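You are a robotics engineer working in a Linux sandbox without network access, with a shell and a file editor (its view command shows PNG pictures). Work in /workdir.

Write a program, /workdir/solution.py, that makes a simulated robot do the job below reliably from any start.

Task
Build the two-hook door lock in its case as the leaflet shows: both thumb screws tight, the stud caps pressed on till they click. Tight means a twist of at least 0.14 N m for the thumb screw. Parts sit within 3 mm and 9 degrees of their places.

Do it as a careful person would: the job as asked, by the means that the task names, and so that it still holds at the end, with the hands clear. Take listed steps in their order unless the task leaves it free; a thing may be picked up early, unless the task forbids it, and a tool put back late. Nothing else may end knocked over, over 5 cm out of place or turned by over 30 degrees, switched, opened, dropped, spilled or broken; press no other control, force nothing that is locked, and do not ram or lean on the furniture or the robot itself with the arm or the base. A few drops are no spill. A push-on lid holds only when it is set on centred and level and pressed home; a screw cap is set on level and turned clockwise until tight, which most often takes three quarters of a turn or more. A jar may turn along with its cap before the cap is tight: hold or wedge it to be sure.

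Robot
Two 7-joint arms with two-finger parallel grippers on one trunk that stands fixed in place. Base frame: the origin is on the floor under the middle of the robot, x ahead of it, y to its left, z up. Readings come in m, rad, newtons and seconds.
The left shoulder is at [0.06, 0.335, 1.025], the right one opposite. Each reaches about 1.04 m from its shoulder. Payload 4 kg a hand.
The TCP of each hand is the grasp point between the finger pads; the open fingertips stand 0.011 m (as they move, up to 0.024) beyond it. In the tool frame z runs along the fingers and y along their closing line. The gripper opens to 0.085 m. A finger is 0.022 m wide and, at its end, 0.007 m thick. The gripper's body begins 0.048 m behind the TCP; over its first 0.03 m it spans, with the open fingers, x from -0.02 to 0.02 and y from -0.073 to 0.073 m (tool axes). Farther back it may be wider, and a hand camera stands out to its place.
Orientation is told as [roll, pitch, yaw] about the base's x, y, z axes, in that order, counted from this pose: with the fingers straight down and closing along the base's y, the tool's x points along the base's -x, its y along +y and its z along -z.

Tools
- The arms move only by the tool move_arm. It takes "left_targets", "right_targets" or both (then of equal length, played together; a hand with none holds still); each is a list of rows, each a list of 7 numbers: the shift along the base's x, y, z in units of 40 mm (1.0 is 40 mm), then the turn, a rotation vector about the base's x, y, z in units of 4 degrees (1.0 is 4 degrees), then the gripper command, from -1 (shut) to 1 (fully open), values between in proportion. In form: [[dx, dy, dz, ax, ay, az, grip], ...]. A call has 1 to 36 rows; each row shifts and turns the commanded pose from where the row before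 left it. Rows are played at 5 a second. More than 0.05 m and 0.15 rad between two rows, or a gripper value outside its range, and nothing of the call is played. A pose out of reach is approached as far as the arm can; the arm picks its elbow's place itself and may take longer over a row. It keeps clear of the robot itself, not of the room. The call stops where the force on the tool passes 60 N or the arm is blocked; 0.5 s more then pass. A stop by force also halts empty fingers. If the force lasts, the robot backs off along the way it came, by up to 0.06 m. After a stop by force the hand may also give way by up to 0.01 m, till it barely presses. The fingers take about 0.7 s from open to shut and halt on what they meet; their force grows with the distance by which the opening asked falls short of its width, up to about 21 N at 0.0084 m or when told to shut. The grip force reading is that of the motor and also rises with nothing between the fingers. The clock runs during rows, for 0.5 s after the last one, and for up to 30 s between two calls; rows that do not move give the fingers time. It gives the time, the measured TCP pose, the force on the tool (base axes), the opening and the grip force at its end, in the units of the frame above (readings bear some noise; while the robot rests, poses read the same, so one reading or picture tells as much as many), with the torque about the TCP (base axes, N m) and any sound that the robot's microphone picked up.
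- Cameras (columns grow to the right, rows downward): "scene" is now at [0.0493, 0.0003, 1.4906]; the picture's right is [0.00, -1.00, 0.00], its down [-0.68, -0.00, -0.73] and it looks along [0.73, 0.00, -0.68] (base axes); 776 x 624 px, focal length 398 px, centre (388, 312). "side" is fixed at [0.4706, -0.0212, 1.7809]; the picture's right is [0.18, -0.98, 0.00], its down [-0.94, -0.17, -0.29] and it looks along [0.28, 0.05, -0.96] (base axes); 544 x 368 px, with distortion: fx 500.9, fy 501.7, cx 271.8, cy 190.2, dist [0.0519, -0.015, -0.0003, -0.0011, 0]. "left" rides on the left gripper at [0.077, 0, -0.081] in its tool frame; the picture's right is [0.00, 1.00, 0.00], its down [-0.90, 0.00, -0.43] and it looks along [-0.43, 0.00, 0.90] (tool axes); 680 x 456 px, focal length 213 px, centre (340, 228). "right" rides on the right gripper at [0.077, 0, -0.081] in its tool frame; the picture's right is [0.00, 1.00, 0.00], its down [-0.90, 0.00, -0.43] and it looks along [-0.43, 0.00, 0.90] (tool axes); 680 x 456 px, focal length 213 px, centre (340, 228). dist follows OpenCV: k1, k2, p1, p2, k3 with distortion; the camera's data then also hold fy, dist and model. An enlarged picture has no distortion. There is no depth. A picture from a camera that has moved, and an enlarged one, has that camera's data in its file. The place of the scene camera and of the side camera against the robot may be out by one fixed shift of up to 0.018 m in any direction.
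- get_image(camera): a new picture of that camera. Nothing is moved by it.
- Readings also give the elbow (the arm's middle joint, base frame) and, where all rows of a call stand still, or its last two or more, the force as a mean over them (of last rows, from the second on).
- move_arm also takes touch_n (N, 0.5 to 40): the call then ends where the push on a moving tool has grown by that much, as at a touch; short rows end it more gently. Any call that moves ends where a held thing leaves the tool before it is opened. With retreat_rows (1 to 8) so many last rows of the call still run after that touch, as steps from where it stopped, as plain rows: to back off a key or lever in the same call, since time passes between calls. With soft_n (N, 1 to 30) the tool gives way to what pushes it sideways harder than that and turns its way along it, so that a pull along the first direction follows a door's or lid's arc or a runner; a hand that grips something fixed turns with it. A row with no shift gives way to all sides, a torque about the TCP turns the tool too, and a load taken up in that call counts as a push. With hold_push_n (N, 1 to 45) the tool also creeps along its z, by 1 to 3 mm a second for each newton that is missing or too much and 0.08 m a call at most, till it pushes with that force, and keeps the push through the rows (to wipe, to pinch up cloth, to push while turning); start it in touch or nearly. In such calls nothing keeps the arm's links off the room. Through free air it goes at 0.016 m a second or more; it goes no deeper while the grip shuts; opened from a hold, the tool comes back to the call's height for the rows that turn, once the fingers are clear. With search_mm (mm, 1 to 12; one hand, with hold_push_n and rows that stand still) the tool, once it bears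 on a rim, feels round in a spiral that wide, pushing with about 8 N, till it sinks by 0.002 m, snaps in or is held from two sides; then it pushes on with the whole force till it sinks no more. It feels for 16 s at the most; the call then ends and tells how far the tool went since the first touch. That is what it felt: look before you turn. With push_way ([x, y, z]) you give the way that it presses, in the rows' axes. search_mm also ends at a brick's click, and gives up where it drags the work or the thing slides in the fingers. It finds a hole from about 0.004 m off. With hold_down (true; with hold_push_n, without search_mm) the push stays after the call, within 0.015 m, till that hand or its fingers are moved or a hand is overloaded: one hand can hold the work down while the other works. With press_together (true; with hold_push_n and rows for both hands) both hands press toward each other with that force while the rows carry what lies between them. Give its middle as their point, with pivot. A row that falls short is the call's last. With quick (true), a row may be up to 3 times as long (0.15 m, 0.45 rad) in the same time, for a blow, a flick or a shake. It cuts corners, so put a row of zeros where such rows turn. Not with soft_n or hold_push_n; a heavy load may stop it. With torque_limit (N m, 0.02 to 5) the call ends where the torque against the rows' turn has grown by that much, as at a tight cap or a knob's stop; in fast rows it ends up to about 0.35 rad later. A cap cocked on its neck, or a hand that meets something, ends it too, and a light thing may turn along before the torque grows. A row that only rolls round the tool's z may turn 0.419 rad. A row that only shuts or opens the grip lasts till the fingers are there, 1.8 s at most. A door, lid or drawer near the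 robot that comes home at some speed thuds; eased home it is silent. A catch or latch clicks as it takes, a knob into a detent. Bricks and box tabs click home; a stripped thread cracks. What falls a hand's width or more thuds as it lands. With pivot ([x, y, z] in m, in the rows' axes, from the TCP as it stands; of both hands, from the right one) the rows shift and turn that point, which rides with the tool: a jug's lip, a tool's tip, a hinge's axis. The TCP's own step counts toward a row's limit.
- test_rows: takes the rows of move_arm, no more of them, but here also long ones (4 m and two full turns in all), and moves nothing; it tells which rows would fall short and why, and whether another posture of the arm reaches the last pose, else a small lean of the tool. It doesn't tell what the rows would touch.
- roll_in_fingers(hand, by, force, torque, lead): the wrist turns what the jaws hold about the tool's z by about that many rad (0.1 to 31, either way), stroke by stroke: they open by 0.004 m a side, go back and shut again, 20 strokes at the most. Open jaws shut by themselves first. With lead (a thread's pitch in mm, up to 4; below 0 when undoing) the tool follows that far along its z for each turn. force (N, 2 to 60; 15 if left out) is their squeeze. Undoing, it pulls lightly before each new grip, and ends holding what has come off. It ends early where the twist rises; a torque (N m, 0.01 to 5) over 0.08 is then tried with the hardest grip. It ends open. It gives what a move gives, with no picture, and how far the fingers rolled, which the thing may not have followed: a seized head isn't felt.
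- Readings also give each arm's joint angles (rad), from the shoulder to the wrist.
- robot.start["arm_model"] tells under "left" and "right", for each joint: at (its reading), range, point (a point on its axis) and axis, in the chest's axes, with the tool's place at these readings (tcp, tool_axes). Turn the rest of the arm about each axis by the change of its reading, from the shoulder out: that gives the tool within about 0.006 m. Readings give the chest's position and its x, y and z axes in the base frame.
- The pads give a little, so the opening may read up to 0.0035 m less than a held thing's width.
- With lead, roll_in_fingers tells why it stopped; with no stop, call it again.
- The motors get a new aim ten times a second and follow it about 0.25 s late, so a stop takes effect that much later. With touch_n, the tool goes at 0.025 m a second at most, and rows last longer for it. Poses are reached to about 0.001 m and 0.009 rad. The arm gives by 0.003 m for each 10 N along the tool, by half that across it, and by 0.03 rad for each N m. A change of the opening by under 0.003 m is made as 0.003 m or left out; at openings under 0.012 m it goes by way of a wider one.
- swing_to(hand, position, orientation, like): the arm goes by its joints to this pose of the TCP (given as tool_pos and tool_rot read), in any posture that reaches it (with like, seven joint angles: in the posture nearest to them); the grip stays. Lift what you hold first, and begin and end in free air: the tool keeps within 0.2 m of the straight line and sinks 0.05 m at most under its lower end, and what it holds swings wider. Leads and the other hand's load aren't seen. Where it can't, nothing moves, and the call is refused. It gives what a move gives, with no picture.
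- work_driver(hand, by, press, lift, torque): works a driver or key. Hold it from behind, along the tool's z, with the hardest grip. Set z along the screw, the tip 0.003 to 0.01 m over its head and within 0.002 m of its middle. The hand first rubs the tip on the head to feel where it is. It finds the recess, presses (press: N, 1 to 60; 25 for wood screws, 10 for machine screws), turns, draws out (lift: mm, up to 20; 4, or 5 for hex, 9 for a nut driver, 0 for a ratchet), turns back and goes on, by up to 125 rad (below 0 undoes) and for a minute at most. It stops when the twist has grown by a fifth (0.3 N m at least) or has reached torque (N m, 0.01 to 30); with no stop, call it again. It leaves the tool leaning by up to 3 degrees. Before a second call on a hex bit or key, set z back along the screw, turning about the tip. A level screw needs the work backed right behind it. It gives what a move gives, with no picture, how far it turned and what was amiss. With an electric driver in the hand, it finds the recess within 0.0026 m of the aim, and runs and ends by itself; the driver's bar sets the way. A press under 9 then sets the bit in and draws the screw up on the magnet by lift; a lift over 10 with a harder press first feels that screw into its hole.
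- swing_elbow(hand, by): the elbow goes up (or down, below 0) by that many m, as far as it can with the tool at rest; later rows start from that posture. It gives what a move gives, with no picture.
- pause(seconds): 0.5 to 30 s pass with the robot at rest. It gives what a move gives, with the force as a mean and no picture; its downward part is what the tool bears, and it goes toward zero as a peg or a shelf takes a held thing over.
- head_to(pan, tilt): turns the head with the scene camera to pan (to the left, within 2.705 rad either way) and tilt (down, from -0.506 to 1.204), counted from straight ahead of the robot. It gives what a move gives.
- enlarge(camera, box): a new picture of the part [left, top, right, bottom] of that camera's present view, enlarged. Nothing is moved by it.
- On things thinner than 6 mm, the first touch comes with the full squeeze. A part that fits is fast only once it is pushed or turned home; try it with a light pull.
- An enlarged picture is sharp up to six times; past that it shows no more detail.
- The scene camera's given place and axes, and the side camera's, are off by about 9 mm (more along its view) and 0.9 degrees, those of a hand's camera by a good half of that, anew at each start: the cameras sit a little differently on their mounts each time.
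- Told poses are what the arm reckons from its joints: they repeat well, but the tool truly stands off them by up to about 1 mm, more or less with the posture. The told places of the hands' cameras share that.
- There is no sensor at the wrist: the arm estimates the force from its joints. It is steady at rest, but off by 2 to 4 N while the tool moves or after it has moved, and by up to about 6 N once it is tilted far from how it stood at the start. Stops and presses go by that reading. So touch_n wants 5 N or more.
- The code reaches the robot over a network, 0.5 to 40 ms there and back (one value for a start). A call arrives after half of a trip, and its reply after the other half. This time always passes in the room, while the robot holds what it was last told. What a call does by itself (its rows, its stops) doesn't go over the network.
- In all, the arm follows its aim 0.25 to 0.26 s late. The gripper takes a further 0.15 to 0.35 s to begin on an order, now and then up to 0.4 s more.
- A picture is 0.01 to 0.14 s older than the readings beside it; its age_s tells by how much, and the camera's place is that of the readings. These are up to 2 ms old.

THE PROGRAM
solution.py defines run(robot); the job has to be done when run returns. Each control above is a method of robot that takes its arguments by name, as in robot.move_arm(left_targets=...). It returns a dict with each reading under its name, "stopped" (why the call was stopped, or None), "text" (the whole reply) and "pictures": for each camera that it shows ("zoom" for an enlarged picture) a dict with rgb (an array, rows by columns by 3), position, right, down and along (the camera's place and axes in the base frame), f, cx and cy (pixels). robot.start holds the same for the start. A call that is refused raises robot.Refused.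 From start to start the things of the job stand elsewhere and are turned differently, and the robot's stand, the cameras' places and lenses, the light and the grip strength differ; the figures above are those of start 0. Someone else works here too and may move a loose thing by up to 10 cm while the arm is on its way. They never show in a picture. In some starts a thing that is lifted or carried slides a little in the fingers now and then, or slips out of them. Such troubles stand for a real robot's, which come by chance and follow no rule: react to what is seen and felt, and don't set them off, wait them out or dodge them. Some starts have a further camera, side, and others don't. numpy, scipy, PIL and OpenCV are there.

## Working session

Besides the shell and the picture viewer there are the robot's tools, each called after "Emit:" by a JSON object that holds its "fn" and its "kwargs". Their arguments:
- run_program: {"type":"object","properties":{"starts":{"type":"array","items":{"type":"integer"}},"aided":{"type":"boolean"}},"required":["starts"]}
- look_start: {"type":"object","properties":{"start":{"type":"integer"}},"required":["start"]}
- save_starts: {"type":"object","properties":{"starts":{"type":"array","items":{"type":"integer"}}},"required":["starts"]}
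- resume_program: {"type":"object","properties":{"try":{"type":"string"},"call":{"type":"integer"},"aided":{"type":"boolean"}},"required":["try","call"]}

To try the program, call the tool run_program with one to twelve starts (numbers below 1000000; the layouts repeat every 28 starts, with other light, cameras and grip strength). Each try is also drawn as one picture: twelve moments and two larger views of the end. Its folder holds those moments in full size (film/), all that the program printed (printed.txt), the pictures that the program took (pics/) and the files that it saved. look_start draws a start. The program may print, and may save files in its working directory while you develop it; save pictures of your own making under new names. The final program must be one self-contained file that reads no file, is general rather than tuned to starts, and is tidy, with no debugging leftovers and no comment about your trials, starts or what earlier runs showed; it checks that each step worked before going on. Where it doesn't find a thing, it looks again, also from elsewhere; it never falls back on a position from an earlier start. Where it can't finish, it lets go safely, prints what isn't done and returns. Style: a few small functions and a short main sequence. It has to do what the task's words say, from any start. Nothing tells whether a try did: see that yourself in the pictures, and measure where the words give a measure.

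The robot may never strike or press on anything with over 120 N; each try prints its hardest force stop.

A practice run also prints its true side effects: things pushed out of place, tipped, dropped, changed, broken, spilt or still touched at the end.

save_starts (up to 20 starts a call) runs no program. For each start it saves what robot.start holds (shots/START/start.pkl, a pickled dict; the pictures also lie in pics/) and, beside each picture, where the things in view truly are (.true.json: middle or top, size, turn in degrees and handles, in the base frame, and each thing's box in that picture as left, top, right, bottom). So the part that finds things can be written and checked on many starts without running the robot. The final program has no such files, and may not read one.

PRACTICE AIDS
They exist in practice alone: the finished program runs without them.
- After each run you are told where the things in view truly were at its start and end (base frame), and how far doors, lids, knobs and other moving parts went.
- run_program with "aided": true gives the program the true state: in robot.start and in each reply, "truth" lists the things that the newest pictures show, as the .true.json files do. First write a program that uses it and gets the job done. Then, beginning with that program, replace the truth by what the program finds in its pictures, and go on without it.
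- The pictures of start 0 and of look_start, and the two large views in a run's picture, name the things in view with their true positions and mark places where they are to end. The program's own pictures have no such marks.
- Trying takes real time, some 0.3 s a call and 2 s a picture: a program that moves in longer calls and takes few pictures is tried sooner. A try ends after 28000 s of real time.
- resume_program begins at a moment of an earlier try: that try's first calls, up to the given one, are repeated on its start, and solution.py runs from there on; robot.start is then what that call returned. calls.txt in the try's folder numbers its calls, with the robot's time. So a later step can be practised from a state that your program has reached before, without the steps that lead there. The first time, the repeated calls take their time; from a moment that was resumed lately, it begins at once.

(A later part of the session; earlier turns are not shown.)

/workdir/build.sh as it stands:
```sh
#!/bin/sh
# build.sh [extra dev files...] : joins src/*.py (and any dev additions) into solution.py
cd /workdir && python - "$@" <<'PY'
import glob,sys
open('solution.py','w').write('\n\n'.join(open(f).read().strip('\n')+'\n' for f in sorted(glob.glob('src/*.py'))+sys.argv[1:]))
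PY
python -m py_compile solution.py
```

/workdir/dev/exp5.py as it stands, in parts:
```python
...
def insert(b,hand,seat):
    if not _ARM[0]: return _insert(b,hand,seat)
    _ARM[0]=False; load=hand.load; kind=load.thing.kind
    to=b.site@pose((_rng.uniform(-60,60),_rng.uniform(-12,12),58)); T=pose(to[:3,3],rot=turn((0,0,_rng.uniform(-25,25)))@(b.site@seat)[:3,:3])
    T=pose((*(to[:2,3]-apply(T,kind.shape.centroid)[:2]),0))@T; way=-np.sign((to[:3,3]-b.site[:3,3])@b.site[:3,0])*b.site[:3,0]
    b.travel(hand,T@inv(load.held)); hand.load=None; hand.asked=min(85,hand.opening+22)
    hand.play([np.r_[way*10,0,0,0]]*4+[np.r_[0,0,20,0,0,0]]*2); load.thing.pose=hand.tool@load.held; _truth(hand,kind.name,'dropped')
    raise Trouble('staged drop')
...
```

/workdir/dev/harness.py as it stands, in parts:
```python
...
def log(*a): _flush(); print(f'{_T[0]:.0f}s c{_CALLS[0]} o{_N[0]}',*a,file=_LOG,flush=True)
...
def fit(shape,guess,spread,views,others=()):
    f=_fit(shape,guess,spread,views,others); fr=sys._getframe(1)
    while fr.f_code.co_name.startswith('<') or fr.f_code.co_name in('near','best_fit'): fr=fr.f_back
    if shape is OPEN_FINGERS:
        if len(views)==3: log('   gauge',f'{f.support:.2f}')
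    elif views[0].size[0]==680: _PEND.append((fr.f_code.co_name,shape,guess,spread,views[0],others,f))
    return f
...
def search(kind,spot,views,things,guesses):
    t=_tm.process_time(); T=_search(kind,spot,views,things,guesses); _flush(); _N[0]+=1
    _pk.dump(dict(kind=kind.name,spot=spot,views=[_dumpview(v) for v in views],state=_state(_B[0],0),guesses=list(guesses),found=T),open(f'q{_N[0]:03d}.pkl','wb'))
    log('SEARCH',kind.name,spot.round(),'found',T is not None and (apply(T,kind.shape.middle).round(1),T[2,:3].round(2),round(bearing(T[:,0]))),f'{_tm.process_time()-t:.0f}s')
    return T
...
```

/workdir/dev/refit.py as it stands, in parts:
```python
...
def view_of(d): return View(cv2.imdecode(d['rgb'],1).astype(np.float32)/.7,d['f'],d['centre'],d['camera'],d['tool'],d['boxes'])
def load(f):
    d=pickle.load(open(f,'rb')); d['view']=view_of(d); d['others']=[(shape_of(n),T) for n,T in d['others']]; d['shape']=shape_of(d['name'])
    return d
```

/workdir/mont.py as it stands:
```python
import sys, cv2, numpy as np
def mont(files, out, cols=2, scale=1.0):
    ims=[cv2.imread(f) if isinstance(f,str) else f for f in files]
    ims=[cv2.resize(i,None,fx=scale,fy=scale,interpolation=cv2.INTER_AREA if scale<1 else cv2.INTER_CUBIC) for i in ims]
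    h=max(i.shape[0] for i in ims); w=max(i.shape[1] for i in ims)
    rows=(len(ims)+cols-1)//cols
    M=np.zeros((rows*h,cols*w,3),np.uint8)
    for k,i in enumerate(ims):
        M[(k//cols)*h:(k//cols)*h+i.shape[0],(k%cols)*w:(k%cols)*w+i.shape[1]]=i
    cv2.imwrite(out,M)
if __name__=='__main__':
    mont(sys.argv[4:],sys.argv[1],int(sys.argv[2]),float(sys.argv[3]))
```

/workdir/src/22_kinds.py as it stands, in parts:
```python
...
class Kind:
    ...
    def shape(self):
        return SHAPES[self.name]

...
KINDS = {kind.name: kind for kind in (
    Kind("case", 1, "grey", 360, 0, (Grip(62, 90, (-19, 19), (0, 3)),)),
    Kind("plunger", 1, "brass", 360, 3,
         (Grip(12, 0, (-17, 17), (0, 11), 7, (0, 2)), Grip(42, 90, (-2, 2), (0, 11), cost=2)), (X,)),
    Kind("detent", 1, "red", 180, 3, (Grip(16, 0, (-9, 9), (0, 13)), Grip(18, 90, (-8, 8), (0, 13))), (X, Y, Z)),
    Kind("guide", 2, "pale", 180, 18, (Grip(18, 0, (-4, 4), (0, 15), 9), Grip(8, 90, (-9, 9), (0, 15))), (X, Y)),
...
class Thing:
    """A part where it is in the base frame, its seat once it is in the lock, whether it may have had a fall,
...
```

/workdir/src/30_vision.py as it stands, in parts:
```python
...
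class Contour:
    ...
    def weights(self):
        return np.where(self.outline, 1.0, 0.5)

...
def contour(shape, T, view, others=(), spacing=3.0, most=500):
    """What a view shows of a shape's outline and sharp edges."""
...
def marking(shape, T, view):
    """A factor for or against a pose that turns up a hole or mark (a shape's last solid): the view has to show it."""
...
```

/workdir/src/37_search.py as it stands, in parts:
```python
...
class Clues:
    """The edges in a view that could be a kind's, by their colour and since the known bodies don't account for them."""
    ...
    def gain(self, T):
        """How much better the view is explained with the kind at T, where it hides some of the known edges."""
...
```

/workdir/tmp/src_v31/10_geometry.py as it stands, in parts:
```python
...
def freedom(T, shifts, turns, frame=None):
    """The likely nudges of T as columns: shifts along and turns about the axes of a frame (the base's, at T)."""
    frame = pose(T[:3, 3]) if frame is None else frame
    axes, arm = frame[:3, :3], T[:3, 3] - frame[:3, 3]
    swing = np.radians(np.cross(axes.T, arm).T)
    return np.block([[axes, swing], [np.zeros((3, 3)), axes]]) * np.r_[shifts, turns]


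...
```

```bash
cd /workdir && cat src/50_plan.py; ls runs/024_*/q*.pkl | wc -l; cat dev/refit.py | head -30
```

```text
# ---------------------------------------------------------------- choosing a hand, a grip and a way

NOTHING = np.zeros((0, 3))
DETOUR = 8.0
PLAIN = ("plunger", "detent", "guide", "lever")


@dataclass
class Hold:
    """A way to grip a part: the tool's pose in the part's frame with the fingers as deep as they need go,
    and points between the gripped faces with their places along the grip's span."""
    grip: Grip
    tool: np.ndarray
    patch: np.ndarray
    along: np.ndarray
    cost: float

    def backed(self, by):
        return self.tool @ pose((0, 0, -by))

    def looseness(self, back):
        """A cost for how little of the pads, and how far from the grip's middle, bears on the part."""
        x, _, z = apply(inv(self.backed(back)), self.patch).T
        bite = np.minimum(PAD_WIDTH / 2 - np.abs(x), fingertip(self.grip.width) - z)
        if bite.max() < 1.7:
            return np.inf
        return 10 / min(bite.max(), 7) + abs(self.along[bite > 0].mean()) / 6

    def clearance(self, T, points, spare, margin):
        """How far the tool must back off, with the part at T, to be clear of the table and the points."""
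        tool, width = T @ self.tool, self.grip.width
        if tool[2, 2] > -0.45:
            return 99.0
        boxes = gripper_boxes(width, width + spare)
        lowest = np.where(tool[2, :3] > 0, boxes[:, 0], boxes[:, 1]) @ tool[2, :3] + tool[2, 3] - TABLE
        sunk = max(0.6 - lowest[:6].min(), 6 - lowest[6:].min()) / -tool[2, 2]
        crowded = overreach(tool, boxes, points, margin) + min(1.0, 0.1 * np.ptp(self.grip.heights))
        return np.clip(max(sunk, crowded), 0, 99)


def overreach(tool, boxes, points, margin):
    """How far the tool must back off along its axis for its boxes, widened by a margin, to be clear of the points."""
    x, y, z = apply(inv(tool), points).T
    near = (np.abs(x) < 110) & (np.abs(y) < 80) & (z < 30)
    x, y, z = x[near], np.abs(y[near]), z[near]
    inside = [z[(x > low[0] - margin) & (x < high[0] + margin) & (y > low[1] - margin) & (y < high[1] + margin)] - high[2]
              for low, high in boxes if high[1] > 0]
    return -np.concatenate(inside + [[99.0]]).min()


def corner_grips(kind):
    """Grips on opposite corners of a plain small part, for where its faces can't be got at."""
    outline = kind.shape.solids[0].rings[1, :, :2]
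    for across in range(0, 180, 15) if kind.name in PLAIN else ():
        frame = turn((0, 0, across))[:2, :2]
        ends = outline[[np.argmin(outline @ frame[:, 0]), np.argmax(outline @ frame[:, 0])]]
        width, skew = np.abs((ends[1] - ends[0]) @ frame)
        if across % 90 and skew < min(14, 0.45 * width):
            yield Grip(width, across, (-1, 1), (0, kind.shape.high[2] - skew / 3), 8 - skew / 2, ends.mean(0), 12)


def end_grips(kind):
    """The grip on the top and the foot of a small part, for when it lies on its side."""
    (x0, y0, _), (x1, y1, height) = 0.8 * kind.shape.low, kind.shape.high * (0.8, 0.8, 1)
    return [Grip(height, 0, (y0, y1), (x0, x1), 6, (-height / 2, 0), 3, 90)] * (kind.name in PLAIN + ("cylinder", "cap"))


@cache
def holds_of(kind):
    holds = []
    for grip in (*kind.grips, *corner_grips(kind), *end_grips(kind)):
        bearings = range(0, 360, ROUND) if grip.across is None else (grip.across, grip.across + 180)
        (u0, u1), (z0, z1) = grip.span, grip.heights
        patch = np.mgrid[u0:u1 + 0.1, :1, z0:z1 + 0.1:0.5].reshape(3, -1).T
        for across, shift, tilt in itertools.product(bearings, set(grip.shift * np.linspace(-1, 1, 5)), range(-180, 180, 10)):
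            frame = pose(rot=turn(grip.roll * Y)) @ pose((*grip.centre, 0), across - 90)
            pinch = tool_pose(0, 0, (z0 + min(z1, z0 + 14)) / 2, 0, tilt) @ pose((shift, 0, 8 - fingertip(grip.width)))
            hold = Hold(grip, frame @ pinch, apply(frame, patch), patch[:, 0], grip.cost + abs(shift) / 30)
            if any((rest @ hold.tool)[2, 2] < -0.45 for rest in kind.rests):
                own = overreach(hold.tool, gripper_boxes(grip.width + 1.5, grip.width + APPROACH), kind.shape.skin, 0)
                hold.tool = hold.backed(max(0, own + 1))
                holds += [hold] * bool(hold.looseness(0) < np.inf)
    return holds


@dataclass
class Plan:
    """A hand, its hold, its tool's pose in the part's frame, its opening, and which of the goals the part is to go to."""
    hand: Hand
    hold: Hold
    tool: np.ndarray
    opening: float
    goal: int
    cost: float


def around(points, T, radius=230):
    return points[norm(points[:, :2] - T[:2, 3], axis=1) < radius]


def best_plan(hands, thing, goals, extra, points, spare=APPROACH):
    """The cheapest way to take a thing to one of the goals, each with an extra cost, or None.

    The fingers come with some opening to spare, and with less where a thing has fallen in between others."""
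    start, goals = thing.pose, np.array(goals)
    holds = [hold for hold in holds_of(thing.kind) if (start @ hold.tool)[2, 2] < -0.45]
    tools = np.array([hold.tool for hold in holds]).reshape(-1, 4, 4)
    bounds = np.array([hand.strain(start @ tools) + hand.strain(goals[:, None] @ tools) for hand in hands])
    bounds += np.array([hold.cost for hold in holds]) + np.reshape(extra, (-1, 1))
    near_start, near_goal = around(points, start), cache(lambda g: around(points, goals[g]))
    at_start = cache(lambda h: holds[h].clearance(start, near_start, spare, (spare - 2.5) / 3))
    at_goal = cache(lambda g, h: holds[h].clearance(goals[g], near_goal(g), RELEASE, 0.5))
    start_cost = cache(lambda h: holds[h].looseness(at_start(h)))
    best, limit = None, np.inf
    for k, g, h in zip(*np.unravel_index(np.argsort(bounds, None), bounds.shape)):
        if not bounds[k, g, h] + 1.4 < limit or at_goal.cache_info().currsize > 2000:
            break
        if bounds[k, g, h] + start_cost(h) < limit:
            back = max(at_start(h), at_goal(g, h) - thing.kind.drop * (goals[g, 2, 3] > TABLE + 1))
            cost = bounds[k, g, h] + holds[h].looseness(back)
            if cost < limit:
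                best, limit = Plan(hands[k], holds[h], holds[h].backed(back), holds[h].grip.width + spare, g, cost), cost
    if best is None and thing.perched and spare == APPROACH:
        return best_plan(hands, thing, goals, extra, points, 3.0)
    return best


def hold_costs(hands, kind, places, points):
    """Half the cost of each hand and hold, for each of many places where a part lies the same way up."""
    holds, near = holds_of(kind), around(points, places[0])
    own = np.array([hold.cost + hold.looseness(hold.clearance(places[0], near, RELEASE, 0.5)) for hold in holds]) / 2
    usable = np.isfinite(own)
    tools = places[:, None] @ np.array([hold.tool for hold in holds])[usable]
    costs = np.full((len(places), len(hands), len(holds)), np.inf, np.float32)
    costs[:, :, usable] = own[usable] + np.stack([hand.strain(tools) for hand in hands], 1)
    return costs


def clear_spots(table, kind, rest, clouds, most=2000):
    """The roomiest places on the table where a part may be set down among the clouds of points, and a cost for each."""
    step = 20 if kind.shape.radius > 60 else 30
    spots = np.array([pose((x, y, TABLE), yaw) for yaw in range(0, 360, 30)
                      for x in range(520, 790, step) for y in range(-440, 441, step)]) @ rest
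    sample = kind.shape.skin[::len(kind.shape.skin) // 150 + 1]
    room = table.room(clouds, sample @ spots[:, :3, :3].transpose(0, 2, 1) + spots[:, None, :3, 3]).min(1)
    if room.max() <= 14:
        raise Trouble(f"there is no room for the {kind.name}")
    best = np.argsort(np.random.default_rng(0).uniform(0, 15, len(room)) - np.minimum(room, 45))
    best = best[room[best] > 14][:most]
    return spots[best], np.maximum(45 - room[best], 0) / 5


def stopovers(hands, table, thing, clouds, goal, lock):
    """The best places to set a thing down on its way to a goal in the lock, and what each leaves to be paid.

    A part that has fallen over is stood upright first, which may take several stops."""
    kind, groups = thing.kind, []

    def costs_at(places):
        palms = np.einsum("sij,hj->shi", places, [hold.tool @ (0, 0, -90, 1) for hold in holds_of(kind)])
        cramped = (palms[..., 2] < TABLE + 75) & (table.room([*clouds, table.backdrop], palms, edge=False) < 65)
        return hold_costs(hands, kind, places, NOTHING) + np.float32(8) * cramped[:, None]

    for rest in kind.rests[:1 if thing.upright else None]:
        places, crowding = clear_spots(table, kind, rest, clouds, 2000 if thing.upright else 500)
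        leaving, lying = costs_at(places), np.full(len(places), 0 if rest is kind.rests[0] else np.inf)
        for lean in [rest] if thing.upright else kind.leans(rest):
            spots = places @ inv(rest) @ lean
            groups.append((spots, crowding, lying, leaving, leaving if lean is rest else costs_at(spots)))
    spots, crowding, lying, leaving, arriving = map(np.concatenate, zip(*groups))
    onward = (leaving + hold_costs(hands, kind, goal[None], lock)).min((1, 2)) + crowding + lying
    for _ in range(3):
        by_hold = (arriving + onward[:, None, None]).min(0)
        onward = np.minimum(onward, (leaving + by_hold).min((1, 2)) + crowding + DETOUR)
    onward += norm(spots[:, :2, 3] - thing.pose[:2, 3], axis=1) / 200
    whole = (arriving + hold_costs(hands, kind, thing.pose[None], np.concatenate(clouds))).min((1, 2)) + onward
    best = np.argsort(whole)[:200]
    return spots[best], onward[best]


SITE = np.array([(x, y, 0) for x in np.linspace(-126, 126, 43) for y in np.linspace(-32, 36, 12)] +
                [(x, y, 0) for x in np.linspace(-66, 80, 25) for y in np.linspace(-53, -32, 5)])


def in_the_way(thing, site):
    """How far a thing is from where the lock will take up room with the case at a site."""
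    return cdist(thing.skin[::len(thing.skin) // 60 + 1, :2], apply(site, SITE)[:, :2]).min()


def site_costs(hands, table, case, things):
    """Sites for the case, its present one first, with a cost for the reach and the clearing that each would take."""
    sites = np.array([case.pose] + [pose((x, y, TABLE), side * 90 + yaw) for side in BOTH for yaw in range(-30, 31, 10)
                                    for x in range(550, 720, 10) for y in range(-150, 151, 10)])
    points = SITE @ sites[:, :3, :3].transpose(0, 2, 1) + sites[:, None, :3, 3]
    room = table.room([thing.skin for thing in things if not thing.kind.grips], points).min(1)
    sites, points, room = (values[room > 8] for values in (sites, points, room))
    costs = np.maximum(25 - room, 0) / 6 + np.maximum(70 - table.room([], points).min(1), 0) / 15
    costs += np.array([5.0 * (not np.allclose(site, case.pose)) for site in sites])
    for thing in things:
        if thing.kind.grips and thing is not case:
            gap = table.room([thing.skin], points, edge=False).min(1)
            costs += np.where(gap < 12, 20 if thing.kind.name == "screw" else 12, np.maximum(35 - gap, 0) / 8)
    for name, *seat in LEAFLET:
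        seats = sites[:, :3, :3] @ seat + sites[:, :3, 3]
        spans = np.array([norm(seats[:, :2] - hand.shoulder[:2], axis=1) for hand in hands])
        costs += np.maximum(spans.min(0) - 690, 0) / (1 if name == "screw" else 6)
        for thing in (thing for thing in things if thing.kind.name == name):
            far = [max(norm(thing.middle[:2] - hand.shoulder[:2]) - 710, 0) / 25 for hand in hands]
            direct = (np.maximum(spans - 680, 0) / 10 + np.array(far)[:, None]).min(0)
            costs += np.minimum(direct, min(far) + 8) / thing.kind.count
    return sites, costs
25
import sys,pickle,glob; sys.path.insert(0,'/workdir/dev')
from lib import *
def shape_of(n): return SHAPES[n] if isinstance(n,str) else Assembly([(SHAPES[k],T) for k,T in n])
def view_of(d): return View(cv2.imdecode(d['rgb'],1).astype(np.float32)/.7,d['f'],d['centre'],d['camera'],d['tool'],d['boxes'])
def load(f):
    d=pickle.load(open(f,'rb')); d['view']=view_of(d); d['others']=[(shape_of(n),T) for n,T in d['others']]; d['shape']=shape_of(d['name'])
    return d
```

```bash
cd /workdir && cat src/30_vision.py | sed -n 60,229p
```

```text
    def shows(self, points, others=()):
        """Which points are in the picture and behind neither the hand nor the other (shape, pose) pairs."""
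        pixels = self.project(points)
        shown = np.all((pixels > 3) & (pixels < self.size - 4), 1)
        back = inv(self.tool)
        near = apply(back, points)[:, None]
        enter, leave = box_crossing(self.boxes[:, 0], self.boxes[:, 1], near, unit(apply(back, self.eye) - near))
        shown &= ~np.any(leave > enter, 1)
        for shape, T in others:
            back = inv(T)
            shown[shown] = ~shape.hides(apply(back, points[shown]), apply(back, self.eye))
        return shown

    def silhouette(self, shape, T, margin=0, zoom=1.0):
        """The shape's mask in a window round it, and that window's top left pixel."""
        pixels = zoom * self.project(apply(T, shape.corners))
        corner = np.floor(pixels.min(0)).astype(int) - margin
        mask = np.zeros(np.minimum(np.ceil(pixels.max(0)).astype(int) + margin + 1 - corner, 3000)[::-1], np.uint8)
        shape.draw(mask, T, lambda points: zoom * self.project(points) - corner)
        return mask, corner


@dataclass
class Contour:
    """Points on the edges of a body that a view shows, their outward normals there, and which lie on its outline."""
    view: View
    points: np.ndarray
    normals: np.ndarray
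    outline: np.ndarray
    spacing: float

    @property
    def weights(self):
        return np.where(self.outline, 1.0, 0.5)

    def pose_slopes(self, T):
        """How far each point moves along its normal, in pixels, with a nudge of T."""
        slopes = np.einsum("ni,nij->nj", self.normals, self.view.pixel_slopes(self.points))
        return np.c_[slopes, np.radians(np.cross(self.points - T[:3, 3], slopes))]

    def bareness(self, green=0.9, bright=110):
        """The share of the outline just inside of which the picture shows the table, at least so green and bright."""
        inset = max(3.0, 0.8 * self.view.scale(self.points[0]))
        colours = self.view.colours((self.view.project(self.points) - inset * self.normals)[:, None])[:, 0]
        return np.sum(self.outline & (greenness(colours) > green) & (colours[:, 1] > bright)) / max(1, self.outline.sum())

    def evidence(self, trust=1.0):
        """For each point, how much the picture speaks for it or against it."""
        if not len(self.points):
            return np.zeros(0)
        where, strength = self.edges(4)
        return self.spacing * self.weights * (trust * np.max(strength * np.exp(-where ** 2 / 3), 1) - CHANCE_SUPPORT)

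    def edges(self, reach):
        """The picture's edges along each normal: their offsets in pixels, and strengths from 0 to 1."""
        along = np.arange(-reach - 4, reach + 5)
        across = self.normals[:, None, ::-1] * (1, -1) * np.array([-1.5, 0, 1.5])[:, None]
        line = self.view.project(self.points)[:, None] + along[:, None] * self.normals[:, None]
        profile = self.view.colours(line[:, :, None] + across[:, None]).mean(2)
        slope = norm(profile[:, 4:-2] - profile[:, 2:-4], axis=2) / 2
        left, mid, right = slope[:, :-2], slope[:, 1:-1], slope[:, 2:]
        peak = (mid > left) & (mid >= right)
        where = along[4:-4] + peak * (left - right) / np.minimum(2 * (left - 2 * mid + right), -1e-6)
        strength = peak * mid ** 2 / (mid ** 2 + 4.0 ** 2) * (mid / (ndimage.maximum_filter1d(mid, 7, axis=1) + 1e-6)) ** 2
        green = greenness(profile)
        before, after = green[:, 1:-7], green[:, 7:-1]
        return where, strength * np.where(self.outline[:, None], 1 - 0.7 * before, 1 - 0.7 * np.minimum(before, after))


def contour(shape, T, view, others=(), spacing=3.0, most=500):
    """What a view shows of a shape's outline and sharp edges."""
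    start, end, one, other = shape.edges.transpose(1, 0, 2)
    sight = apply(inv(T), view.eye) - start
    facing = (np.sum(one * sight, 1) > 0).astype(int) + (np.sum(other * sight, 1) > 0)
    seen = np.flatnonzero((facing == 1) | (facing == 2) & shape.sharp)
    a, b = apply(T, start[seen]), apply(T, end[seen])
    run = view.project(b) - view.project(a)
    length = np.minimum(norm(run, axis=1), 3000) / facing[seen] + 1e-9
    ends = np.cumsum(length)
    spacing = max(spacing, ends[-1] / (3 * most))
    marks = np.arange(0, ends[-1], spacing)
    k = np.searchsorted(ends, marks)
    points = b[k] - ((ends[k] - marks) / length[k])[:, None] * (b - a)[k]
    keep = np.flatnonzero(view.shows(points, [(shape, T)] + list(others)))
    spacing *= max(1, len(keep) / most)
    keep = keep[np.linspace(0, len(keep) - 1, min(most, len(keep))).astype(int)]
    points, k = points[keep], k[keep]
    normals = unit(run[k])[:, ::-1] * (1, -1)
    outward = np.einsum("nij,nj->ni", view.pixel_slopes(points), (one + other)[seen[k]] @ T[:3, :3].T)
    normals *= np.where(np.sum(normals * outward, 1) < 0, -1, 1)[:, None]
    return Contour(view, points, normals, facing[seen[k]] == 1, spacing)


@dataclass
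class Fit:
    """A pose, the share of the shape's edges that the pictures bear out there, and those edges' length in pixels."""
    pose: np.ndarray
    support: float
    length: float = 0.0

    @property
    def evidence(self):
        return (self.support - CHANCE_SUPPORT) * self.length


def best_fit(fits):
    return max(fits, key=lambda found: found.support)


def marking(shape, T, view):
    """A factor for or against a pose that turns up a hole or mark (a shape's last solid): the view has to show it."""
    mark = shape.solids[-1]
    if not mark.hole or T[2, 2] * (1 if mark.rim == UPPER else -1) < 0.9:
        return 1.0
    rim = apply(T, mark.rings[mark.rim])
    inside, outside = (np.median(view.colours(view.project(rim + by * (rim - rim.mean(0)))[None]), 1) for by in (-0.5, 0.3))
    return 1.6 if norm(inside - outside) > 0.2 * norm(inside + outside) else 0.5


DRAWS = np.random.default_rng(0).normal(size=(2500, 6)) * np.linspace(0, 1.6, 2500)[:, None] ** 0.5


def best_draw(contours, T, spread, z, extent):
    """Of many poses within an extent of z, the one whose edges meet most of the pictures', and how closely they lie."""
    draws, score, gaps = extent * DRAWS, 0, []
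    for c in contours:
        moves = c.pose_slopes(T) @ spread @ draws.T
        reach = int(np.clip(np.percentile(np.abs(moves[:, -200:]), 98), 4, 90))
        gaps.append(max(1.0, reach / 12))
        strength = c.edges(reach)[1]
        bell = -(np.arange(-round(2 * gaps[-1]), round(2 * gaps[-1]) + 1) / gaps[-1]) ** 2 / 6
        ridge = np.pad(ndimage.grey_dilation(strength, structure=bell[None]).clip(0), ((0, 0), (1, 1)))
        cells = np.clip(np.round(moves).astype(int) + reach + 1, 0, 2 * reach + 2)
        score = score + c.weights @ np.take_along_axis(ridge, cells, 1)
    score = score / sum(c.weights.sum() for c in contours) - 0.004 * np.sum((z + draws) ** 2, 1)
    return z + draws[np.argmax(score)], max(gaps)


def pulled(contours, T, spread, z, blur):
    """One least-squares step of z towards the edges within about blur pixels, and the share of edges so found."""
    A, b, found = np.eye(6), -z, 0
    for c in contours:
        where, strength = c.edges(int(3 * blur) + 1)
        near = strength * np.exp(-where ** 2 / (2 * blur ** 2))
        total = near.sum(1)
        slopes = c.pose_slopes(T) @ spread
        weighted = slopes.T * c.weights * total / (total + 0.15) / (3 * blur) ** 2
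        A, b = A + weighted @ slopes, b + weighted @ (np.sum(near * where, 1) / (total + 1e-9))
        found += c.weights @ near.max(1)
    return z + np.linalg.solve(A, b), found / sum(c.weights.sum() for c in contours)


def fit(shape, guess, spread, views, others=()):
    """The pose, some likely nudges (the columns of spread) from the guess, that lays a shape on the views' edges."""
    z, support, blur = np.zeros(6), 0.0, 1.0
    finest = max(1.0, 0.15 * views[0].scale(apply(guess, shape.middle)))
    for extent in (1.0, 0.35, 0, 0, 0, 0, 0):
        T = nudge(guess, spread @ z)
        contours = [c for c in (contour(shape, T, view, others) for view in views) if len(c.points) > 11]
        if not contours:
            return Fit(guess, 0.0)
        if extent:
            z, blur = best_draw(contours, T, spread, z, extent)
            blur *= 2
        else:
            z, support = pulled(contours, T, spread, z, max(blur, finest))
            blur *= 0.6
    support *= min(1.0, 1.2 - 2 * np.mean([c.bareness() for c in contours]))
    return Fit(nudge(guess, spread @ z), support, sum(c.spacing * c.weights.sum() for c in contours))
```

```bash
cd /workdir && grep -hE "SEARCH|TRUTH searched" runs/024_start*/log.txt | cut -c1-200 | head -60; ls runs/024_*/q*.pkl | tr '\n' ' '
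```

```text
297s c180 o8 SEARCH plunger [540.  11.] found (array([558.1,  39.5, 753.7]), array([ 0.  , -0.24,  0.97]), 20) 20s
297s c181 o8 TRUTH searched [([558.0, 40.0, 753.0], 20.0, 13)]
490s c292 o17 SEARCH detent [555.  64.] found (array([555.8,  88.6, 755.6]), array([-0.05, -0.01,  1.  ]), 91) 24s
490s c293 o17 TRUTH searched [([555.0, 89.0, 755.0], 91.0, 0)]
682s c403 o28 SEARCH guide [552.  50.] found (array([539.6,  72.1, 752.9]), array([-1.  ,  0.01,  0.01]), -62) 30s
682s c404 o28 TRUTH searched [([808.0, 47.0, 748.0], 85.0, 0), ([539.0, 72.0, 752.0], 70.0, 90)]
939s c548 o39 SEARCH guide [ 852. -247.] found (array([ 851.2, -248.2,  747.6]), array([ 0.01, -0.99, -0.14]), -93) 18s
939s c549 o39 TRUTH searched [([552.0, 51.0, 747.0], 23.0, 90), ([526.0, 19.0, 751.0], 89.0, 0)]
999s c593 o40 SEARCH guide [543.  34.] found (array([552.8,  51.1, 747.6]), array([-0.06, -1.  ,  0.07]), -157) 27s
999s c594 o40 TRUTH searched [([552.0, 51.0, 747.0], 23.0, 90), ([526.0, 19.0, 751.0], 89.0, 0)]
1096s c655 o42 SEARCH hub [542.  71.] found (array([536.6,  36.5, 758.6]), array([ 0.1 , -0.3 ,  0.95]), 62) 18s
1096s c656 o42 TRUTH searched [([536.0, 37.0, 758.0], 62.0, 19)]
1265s c780 o46 SEARCH hub [595.  56.] found (array([595. ,  56.1, 750.6]), array([-0.12, -0.06,  0.99]), -32) 22s
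1265s c781 o46 TRUTH searched [([595.0, 56.0, 750.0], -31.0, 8)]
241s c152 o6 SEARCH hub [601.  -4.] found (array([605.1, -36.3, 756.9]), array([-0.01,  0.  ,  1.  ]), 114) 22s
241s c153 o6 TRUTH searched [([605.0, -37.0, 756.0], 114.0, 0)]
670s c384 o28 SEARCH spindle [474.  94.] found False 15s
670s c385 o28 TRUTH searched [([593.0, -9.0, 777.0], -2.0, 90)]
711s c425 o29 SEARCH spindle [612. -69.] found (array([592.9,  -8.9, 777.3]), array([-1.  ,  0.03,  0.01]), -70) 16s
711s c426 o29 TRUTH searched [([593.0, -9.0, 777.0], -2.0, 90)]
1102s c672 o48 SEARCH cylinder [604.  -7.] found (array([610.2, -42.5, 783.8]), array([0.01, 0.  , 1.  ]), 92) 25s
1102s c673 o48 TRUTH searched [([611.0, -43.0, 784.0], -87.0, 0)]
568s c341 o27 SEARCH bar [747. 133.] found False 18s
568s c342 o27 TRUTH searched [([692.0, -197.0, 763.0], 87.0, 42)]
596s c358 o28 SEARCH bar [ 689. -164.] found (array([ 693.1, -203. ,  764.9]), array([-0.07,  0.65,  0.75]), 87) 20s
596s c359 o28 TRUTH searched [([692.0, -197.0, 763.0], 87.0, 42)]
770s c476 o31 SEARCH bar [833.  90.] found False 15s
770s c477 o31 TRUTH searched [([692.0, -197.0, 763.0], 87.0, 42)]
796s c494 o32 SEARCH faceplate [ 714. -225.] found (array([ 716.9, -199.3,  773.2]), array([-0.01, -0.15,  0.99]), -83) 29s
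796s c495 o32 TRUTH searched [([716.0, -200.0, 771.0], -83.0, 9)]
860s c538 o33 SEARCH bar [724.  45.] found False 17s
860s c539 o33 TRUTH searched [([692.0, -197.0, 763.0], 87.0, 42)]
903s c577 o34 SEARCH bar [747. 127.] found (array([830.4,  63.7, 748.9]), array([0.14, 0.83, 0.54]), 98) 16s
903s c578 o34 TRUTH searched [([692.0, -197.0, 763.0], 87.0, 42)]
1098s c685 o43 SEARCH cover [ 689. -181.] found (array([ 692.6, -203.8,  784.3]), array([-0.03, -0.19,  0.98]), -80) 28s
1098s c686 o43 TRUTH searched [([692.0, -205.0, 782.0], -80.0, 11)]
1231s c744 o45 SEARCH bar [731.  44.] found False 18s
1231s c745 o45 TRUTH searched [([698.0, -197.0, 759.0], 93.0, 41)]
1260s c762 o46 SEARCH cover [ 693. -204.] found (array([ 703.1, -202.4,  782.1]), array([-0.03, -0.19,  0.98]), -80) 28s
1260s c763 o46 TRUTH searched [([702.0, -203.0, 780.0], -80.0, 11)]
1319s c802 o47 SEARCH bar [737. 134.] found False 18s
1319s c803 o47 TRUTH searched [([698.0, -197.0, 759.0], 93.0, 41)]
1380s c848 o48 SEARCH bar [724.  45.] found (array([746.5, 126.8, 749.8]), array([-0.01,  0.15,  0.99]), 171) 18s
1380s c849 o48 TRUTH searched [([698.0, -197.0, 759.0], 93.0, 41)]
1483s c902 o50 SEARCH cover [ 707. -207.] found (array([ 706.9, -201.9,  781.3]), array([-0.02, -0.19,  0.98]), -81) 27s
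1483s c903 o50 TRUTH searched [([706.0, -203.0, 779.0], -81.0, 11)]
190s c130 o4 SEARCH cover [833. 228.] found (array([857.5, 215.9, 755.5]), array([-0.01,  0.  ,  1.  ]), -23) 24s
190s c131 o4 TRUTH searched [([857.0, 216.0, 754.0], -23.0, 0)]
318s c202 o8 SEARCH cover [ 654. -140.] found (array([ 656.1, -133.3,  780. ]), array([ 0.04, -0.19,  0.98]), 69) 29s
318s c203 o8 TRUTH searched [([655.0, -133.0, 779.0], 69.0, 11)]
runs/024_start1/q008.pkl runs/024_start1/q017.pkl runs/024_start1/q028.pkl runs/024_start1/q039.pkl runs/024_start1/q040.pkl runs/024_start1/q042.pkl runs/024_start1/q046.pkl runs/024_start3/q006.pkl runs/024_start3/q028.pkl runs/024_start3/q029.pkl runs/024_start3/q048.pkl runs/024_start6/q027.pkl runs/024_start6/q028.pkl runs/024_start6/q031.pkl runs/024_start6/q032.pkl runs/024_start6/q033.pkl runs/024_start6/q034.pkl runs/024_start6/q043.pkl runs/024_start6/q045.pkl runs/024_start6/q046.pkl runs/024_start6/q047.pkl runs/024_start6/q048.pkl runs/024_start6/q050.pkl runs/024_start8/q004.pkl runs/024_start8/q008.pkl 
```

```bash
cd /workdir && cat dev/lib.py | head -30; cat > dev/t_se1.py <<'EOF'
import sys; sys.path.insert(0,'/workdir/dev')
from refit import *
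import lib, inspect as _i
from multiprocessing import Pool
def one(f):
    d=pickle.load(open(f,'rb')); views=[view_of(v) for v in d['views']]
    things=[Thing(**dict(t,kind=KINDS[t['kind']])) for t in d['state']['things']]
    kind=KINDS[d['kind']]; shape=kind.shape; known=[t.body for t in things]
    T=d['found']
    if T is None: return f,kind.name,None
    cell=2+shape.radius/40
    clues=[Clues(v,kind,known,cell/2) for v in views]
    g=[c.gain(T)*marking(shape,T,c.view)**.3 for c in clues]
    cs=[contour(shape,T,v,known) for v in views]
    L=sum(c.spacing*c.weights.sum() for c in cs)
    su=fit(shape,T,0.01*freedom(T,[1]*3,[1]*3),views,known).support
    return f,kind.name,round(sum(g)/shape.radius,1),round(sum(g)/L,2),round(su,2),np.round(np.array(g)/shape.radius,1)
with Pool(2) as p:
    for r in p.map(one,sorted(glob.glob('runs/024_*/q*.pkl'))): print(*r)
EOF
./build.sh && python dev/t_se1.py
```

```text
import sys,glob,pickle,json,time,os
sys.path.insert(0,'/workdir')
for f in sorted(glob.glob('/workdir/src/*.py')): exec(compile(open(f).read(),f,'exec'))
from mont import mont
np.set_printoptions(suppress=True,linewidth=200,precision=2)
def told(p): return pose(np.array(p['position'])*1e3,rot=np.array([p['right'],p['down'],p['along']]).T)
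def draw(v,items,im=None,r=12,others=()):
    im=v.rgb[:,:,::-1].clip(0,255).astype(np.uint8).copy() if im is None else im
    for shape,T in items:
        c=contour(shape,T,v,others,spacing=4,most=900)
        for u,o in zip(v.project(c.points),c.outline): cv2.circle(im,tuple(np.round(u*16).astype(int)),r,(255,0,255) if o else (255,200,0),-1,cv2.LINE_AA,4)
    return im
NAMES={'lock case':'case','lock hook':'hook','guide block':'guide','drive hub':'hub','strike plunger':'plunger','detent block':'detent','drive bar':'bar','faceplate':'faceplate','lock cover':'cover','square spindle':'spindle','backplate':'backplate','key cylinder':'cylinder','thumb lever':'lever','pull handle':'handle','thumb screw':'screw','stud cap':'cap'}
def truth_pose(t):
    k=NAMES[t['name']]; s=SHAPES[k]
    return k,pose(np.array(t['centre'])*1e3,t['yaw'])@pose(-s.middle)
def truth(k):
    out={}
    for f in glob.glob(f'/workdir/shots/{k%28}/pics/*.true.json'):
        for t in json.load(open(f))['things']:
            if t['name'] in NAMES: out[tuple(t['centre'])]=truth_pose(t)+(t['tilt'],)
    return list(out.values())
runs/024_start1/q008.pkl plunger 20.5 0.5 0.78 [6.1 8.9 5.5]
runs/024_start1/q017.pkl detent 33.3 0.52 0.75 [13.  10.3 10. ]
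runs/024_start1/q028.pkl guide 17.1 0.43 0.81 [5.  5.1 7. ]
runs/024_start1/q039.pkl guide 6.0 0.17 0.49 [1.6 1.7 2.7]
runs/024_start1/q040.pkl guide 15.8 0.33 0.68 [4.5 8.3 3. ]
runs/024_start1/q042.pkl hub 27.5 0.49 0.77 [9.2 9.4 8.8]
runs/024_start1/q046.pkl hub 21.6 0.38 0.73 [6.6 7.5 7.5]
runs/024_start3/q006.pkl hub 21.8 0.37 0.72 [7.9 8.  5.9]
runs/024_start3/q028.pkl spindle None
runs/024_start3/q029.pkl spindle 19.1 0.41 0.72 [6.3 7.4 5.4]
runs/024_start3/q048.pkl cylinder 34.7 0.52 0.79 [11.1 14.2  9.4]
runs/024_start6/q027.pkl bar None
runs/024_start6/q028.pkl bar 24.4 0.52 0.71 [8.2 8.2 7.9]
runs/024_start6/q031.pkl bar None
runs/024_start6/q032.pkl faceplate 32.6 0.57 0.77 [12.5 11.4  8.8]
runs/024_start6/q033.pkl bar None
runs/024_start6/q034.pkl bar 6.7 0.16 0.5 [ 6.3  2.6 -2.3]
runs/024_start6/q043.pkl cover 71.5 1.11 0.68 [23.3 24.8 23.4]
runs/024_start6/q045.pkl bar None
runs/024_start6/q046.pkl cover 66.4 1.04 0.63 [20.3 22.2 23.9]
runs/024_start6/q047.pkl bar None
runs/024_start6/q048.pkl bar 9.4 0.19 0.44 [4.9 1.9 2.6]
runs/024_start6/q050.pkl cover 62.1 0.99 0.64 [19.2 19.8 23.1]
runs/024_start8/q004.pkl cover 13.0 0.33 0.64 [2.6 3.8 6.6]
runs/024_start8/q008.pkl cover 53.9 0.84 0.73 [20.5 21.3 12. ]
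```

```bash
cd /workdir && python - <<'EOF'
import glob,re,collections,numpy as np
D=collections.defaultdict(list)
for f in sorted(glob.glob('runs/02[2-4]_*/log.txt')):
    for l in open(f):
        m=re.search(r'fit locate (\w+) (.*)',l)
        if m:
            s=[float(x.split()[0]) for x in m.group(2).split(' | ')]
            D[m.group(1)].append((s[-1] if len(s)>1 else s[0],f[5:17].split('/')[0],l.split()[2]))
for k,v in D.items():
    a=np.array([x[0] for x in v]); print(k,len(a),'med',np.median(a).round(2),'low',[(x[0],x[1][2:].replace('_start','s'),x[2]) for x in sorted(v) if x[0]<.52])
EOF
sed -n 1,239p src/40_hand.py | grep -n "def \|Trouble" 
```

```text
case 14 med 0.66 low []
plunger 21 med 0.6 low []
detent 15 med 0.78 low []
guide 32 med 0.81 low [(0.11, '4s1', 'o44'), (0.26, '4s1', 'o27'), (0.31, '4s1', 'o43')]
hub 21 med 0.77 low []
hook 29 med 0.67 low [(0.29, '4s6', 'o19'), (0.31, '4s6', 'o16'), (0.31, '4s6', 'o23'), (0.31, '4s6', 'o25'), (0.42, '4s6', 'o17'), (0.45, '4s6', 'o24'), (0.48, '4s6', 'o20')]
bar 12 med 0.9 low []
faceplate 26 med 0.92 low []
cover 32 med 0.8 low [(-0.1, '4s8', 'o3'), (0.06, '3s21', 'o54'), (0.39, '4s8', 'o11'), (0.43, '4s8', 'o10'), (0.49, '3s21', 'o52')]
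screw 25 med 0.65 low [(-0.01, '2s17', 'o57'), (0.48, '2s14', 'o53')]
backplate 11 med 0.85 low []
spindle 17 med 0.67 low [(0.4, '4s3', 'o27'), (0.43, '4s3', 'o26'), (0.5, '2s16', 'o83'), (0.51, '2s16', 'o84')]
lever 15 med 0.64 low [(-0.01, '4s3', 'o37')]
cylinder 16 med 0.7 low [(-0.02, '2s15', 'o24')]
handle 15 med 0.79 low []
cap 24 med 0.69 low []
12:class Trouble(Exception):
16:def tool_pose(x, y, z, yaw, pitch=0.0, roll=0.0):
21:def raised(T, by):
25:def tip_height(tool, opening):
31:def fit_mount(mount, pictures, shift):
42:    def __init__(self, robot, side, sign):
49:    def read(self, reply):
58:    def call(self, control, **arguments):
63:            raise Trouble(f"{control} was refused: {refusal}") from refusal
68:                raise Trouble(f"the {load.thing.kind.name} slipped out of the fingers")
71:    def relevel(self, by):
75:    def stance(self, T):
83:    def wrist_turn(self, T):
86:    def swing(self, place, wrist_turn):
99:            raise Trouble(f"the {self.side} arm was stopped")
101:    def tuck_elbow(self):
107:    def strain(self, tools):
126:    def within_reach(self, T):
131:    def steps(self, *goals, stride=38.0):
143:    def play(self, steps, **options):
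149:    def move(self, *goals, stride=38.0):
159:                    raise Trouble(f"the {self.side} arm was stopped")
162:        raise Trouble(f"the {self.side} hand did not get to where it was sent")
164:    def feel(self, down, stride=2.0):
169:    def press(self, force):
172:    def trim(self, goal, within):
183:                raise Trouble(f"the {self.side} hand was stopped")
185:    def open_to(self, opening):
189:    def let_go(self):
197:    def picture(self, box=None):
202:    def box_round(self, points, margin):
212:    def gauge_camera(self):
224:            raise Trouble(f"the {self.side} camera does not show its fingers")
226:    def view(self, boxes):
234:    def overlook(self):
237:    def look(self, points, margin=8.0):
```

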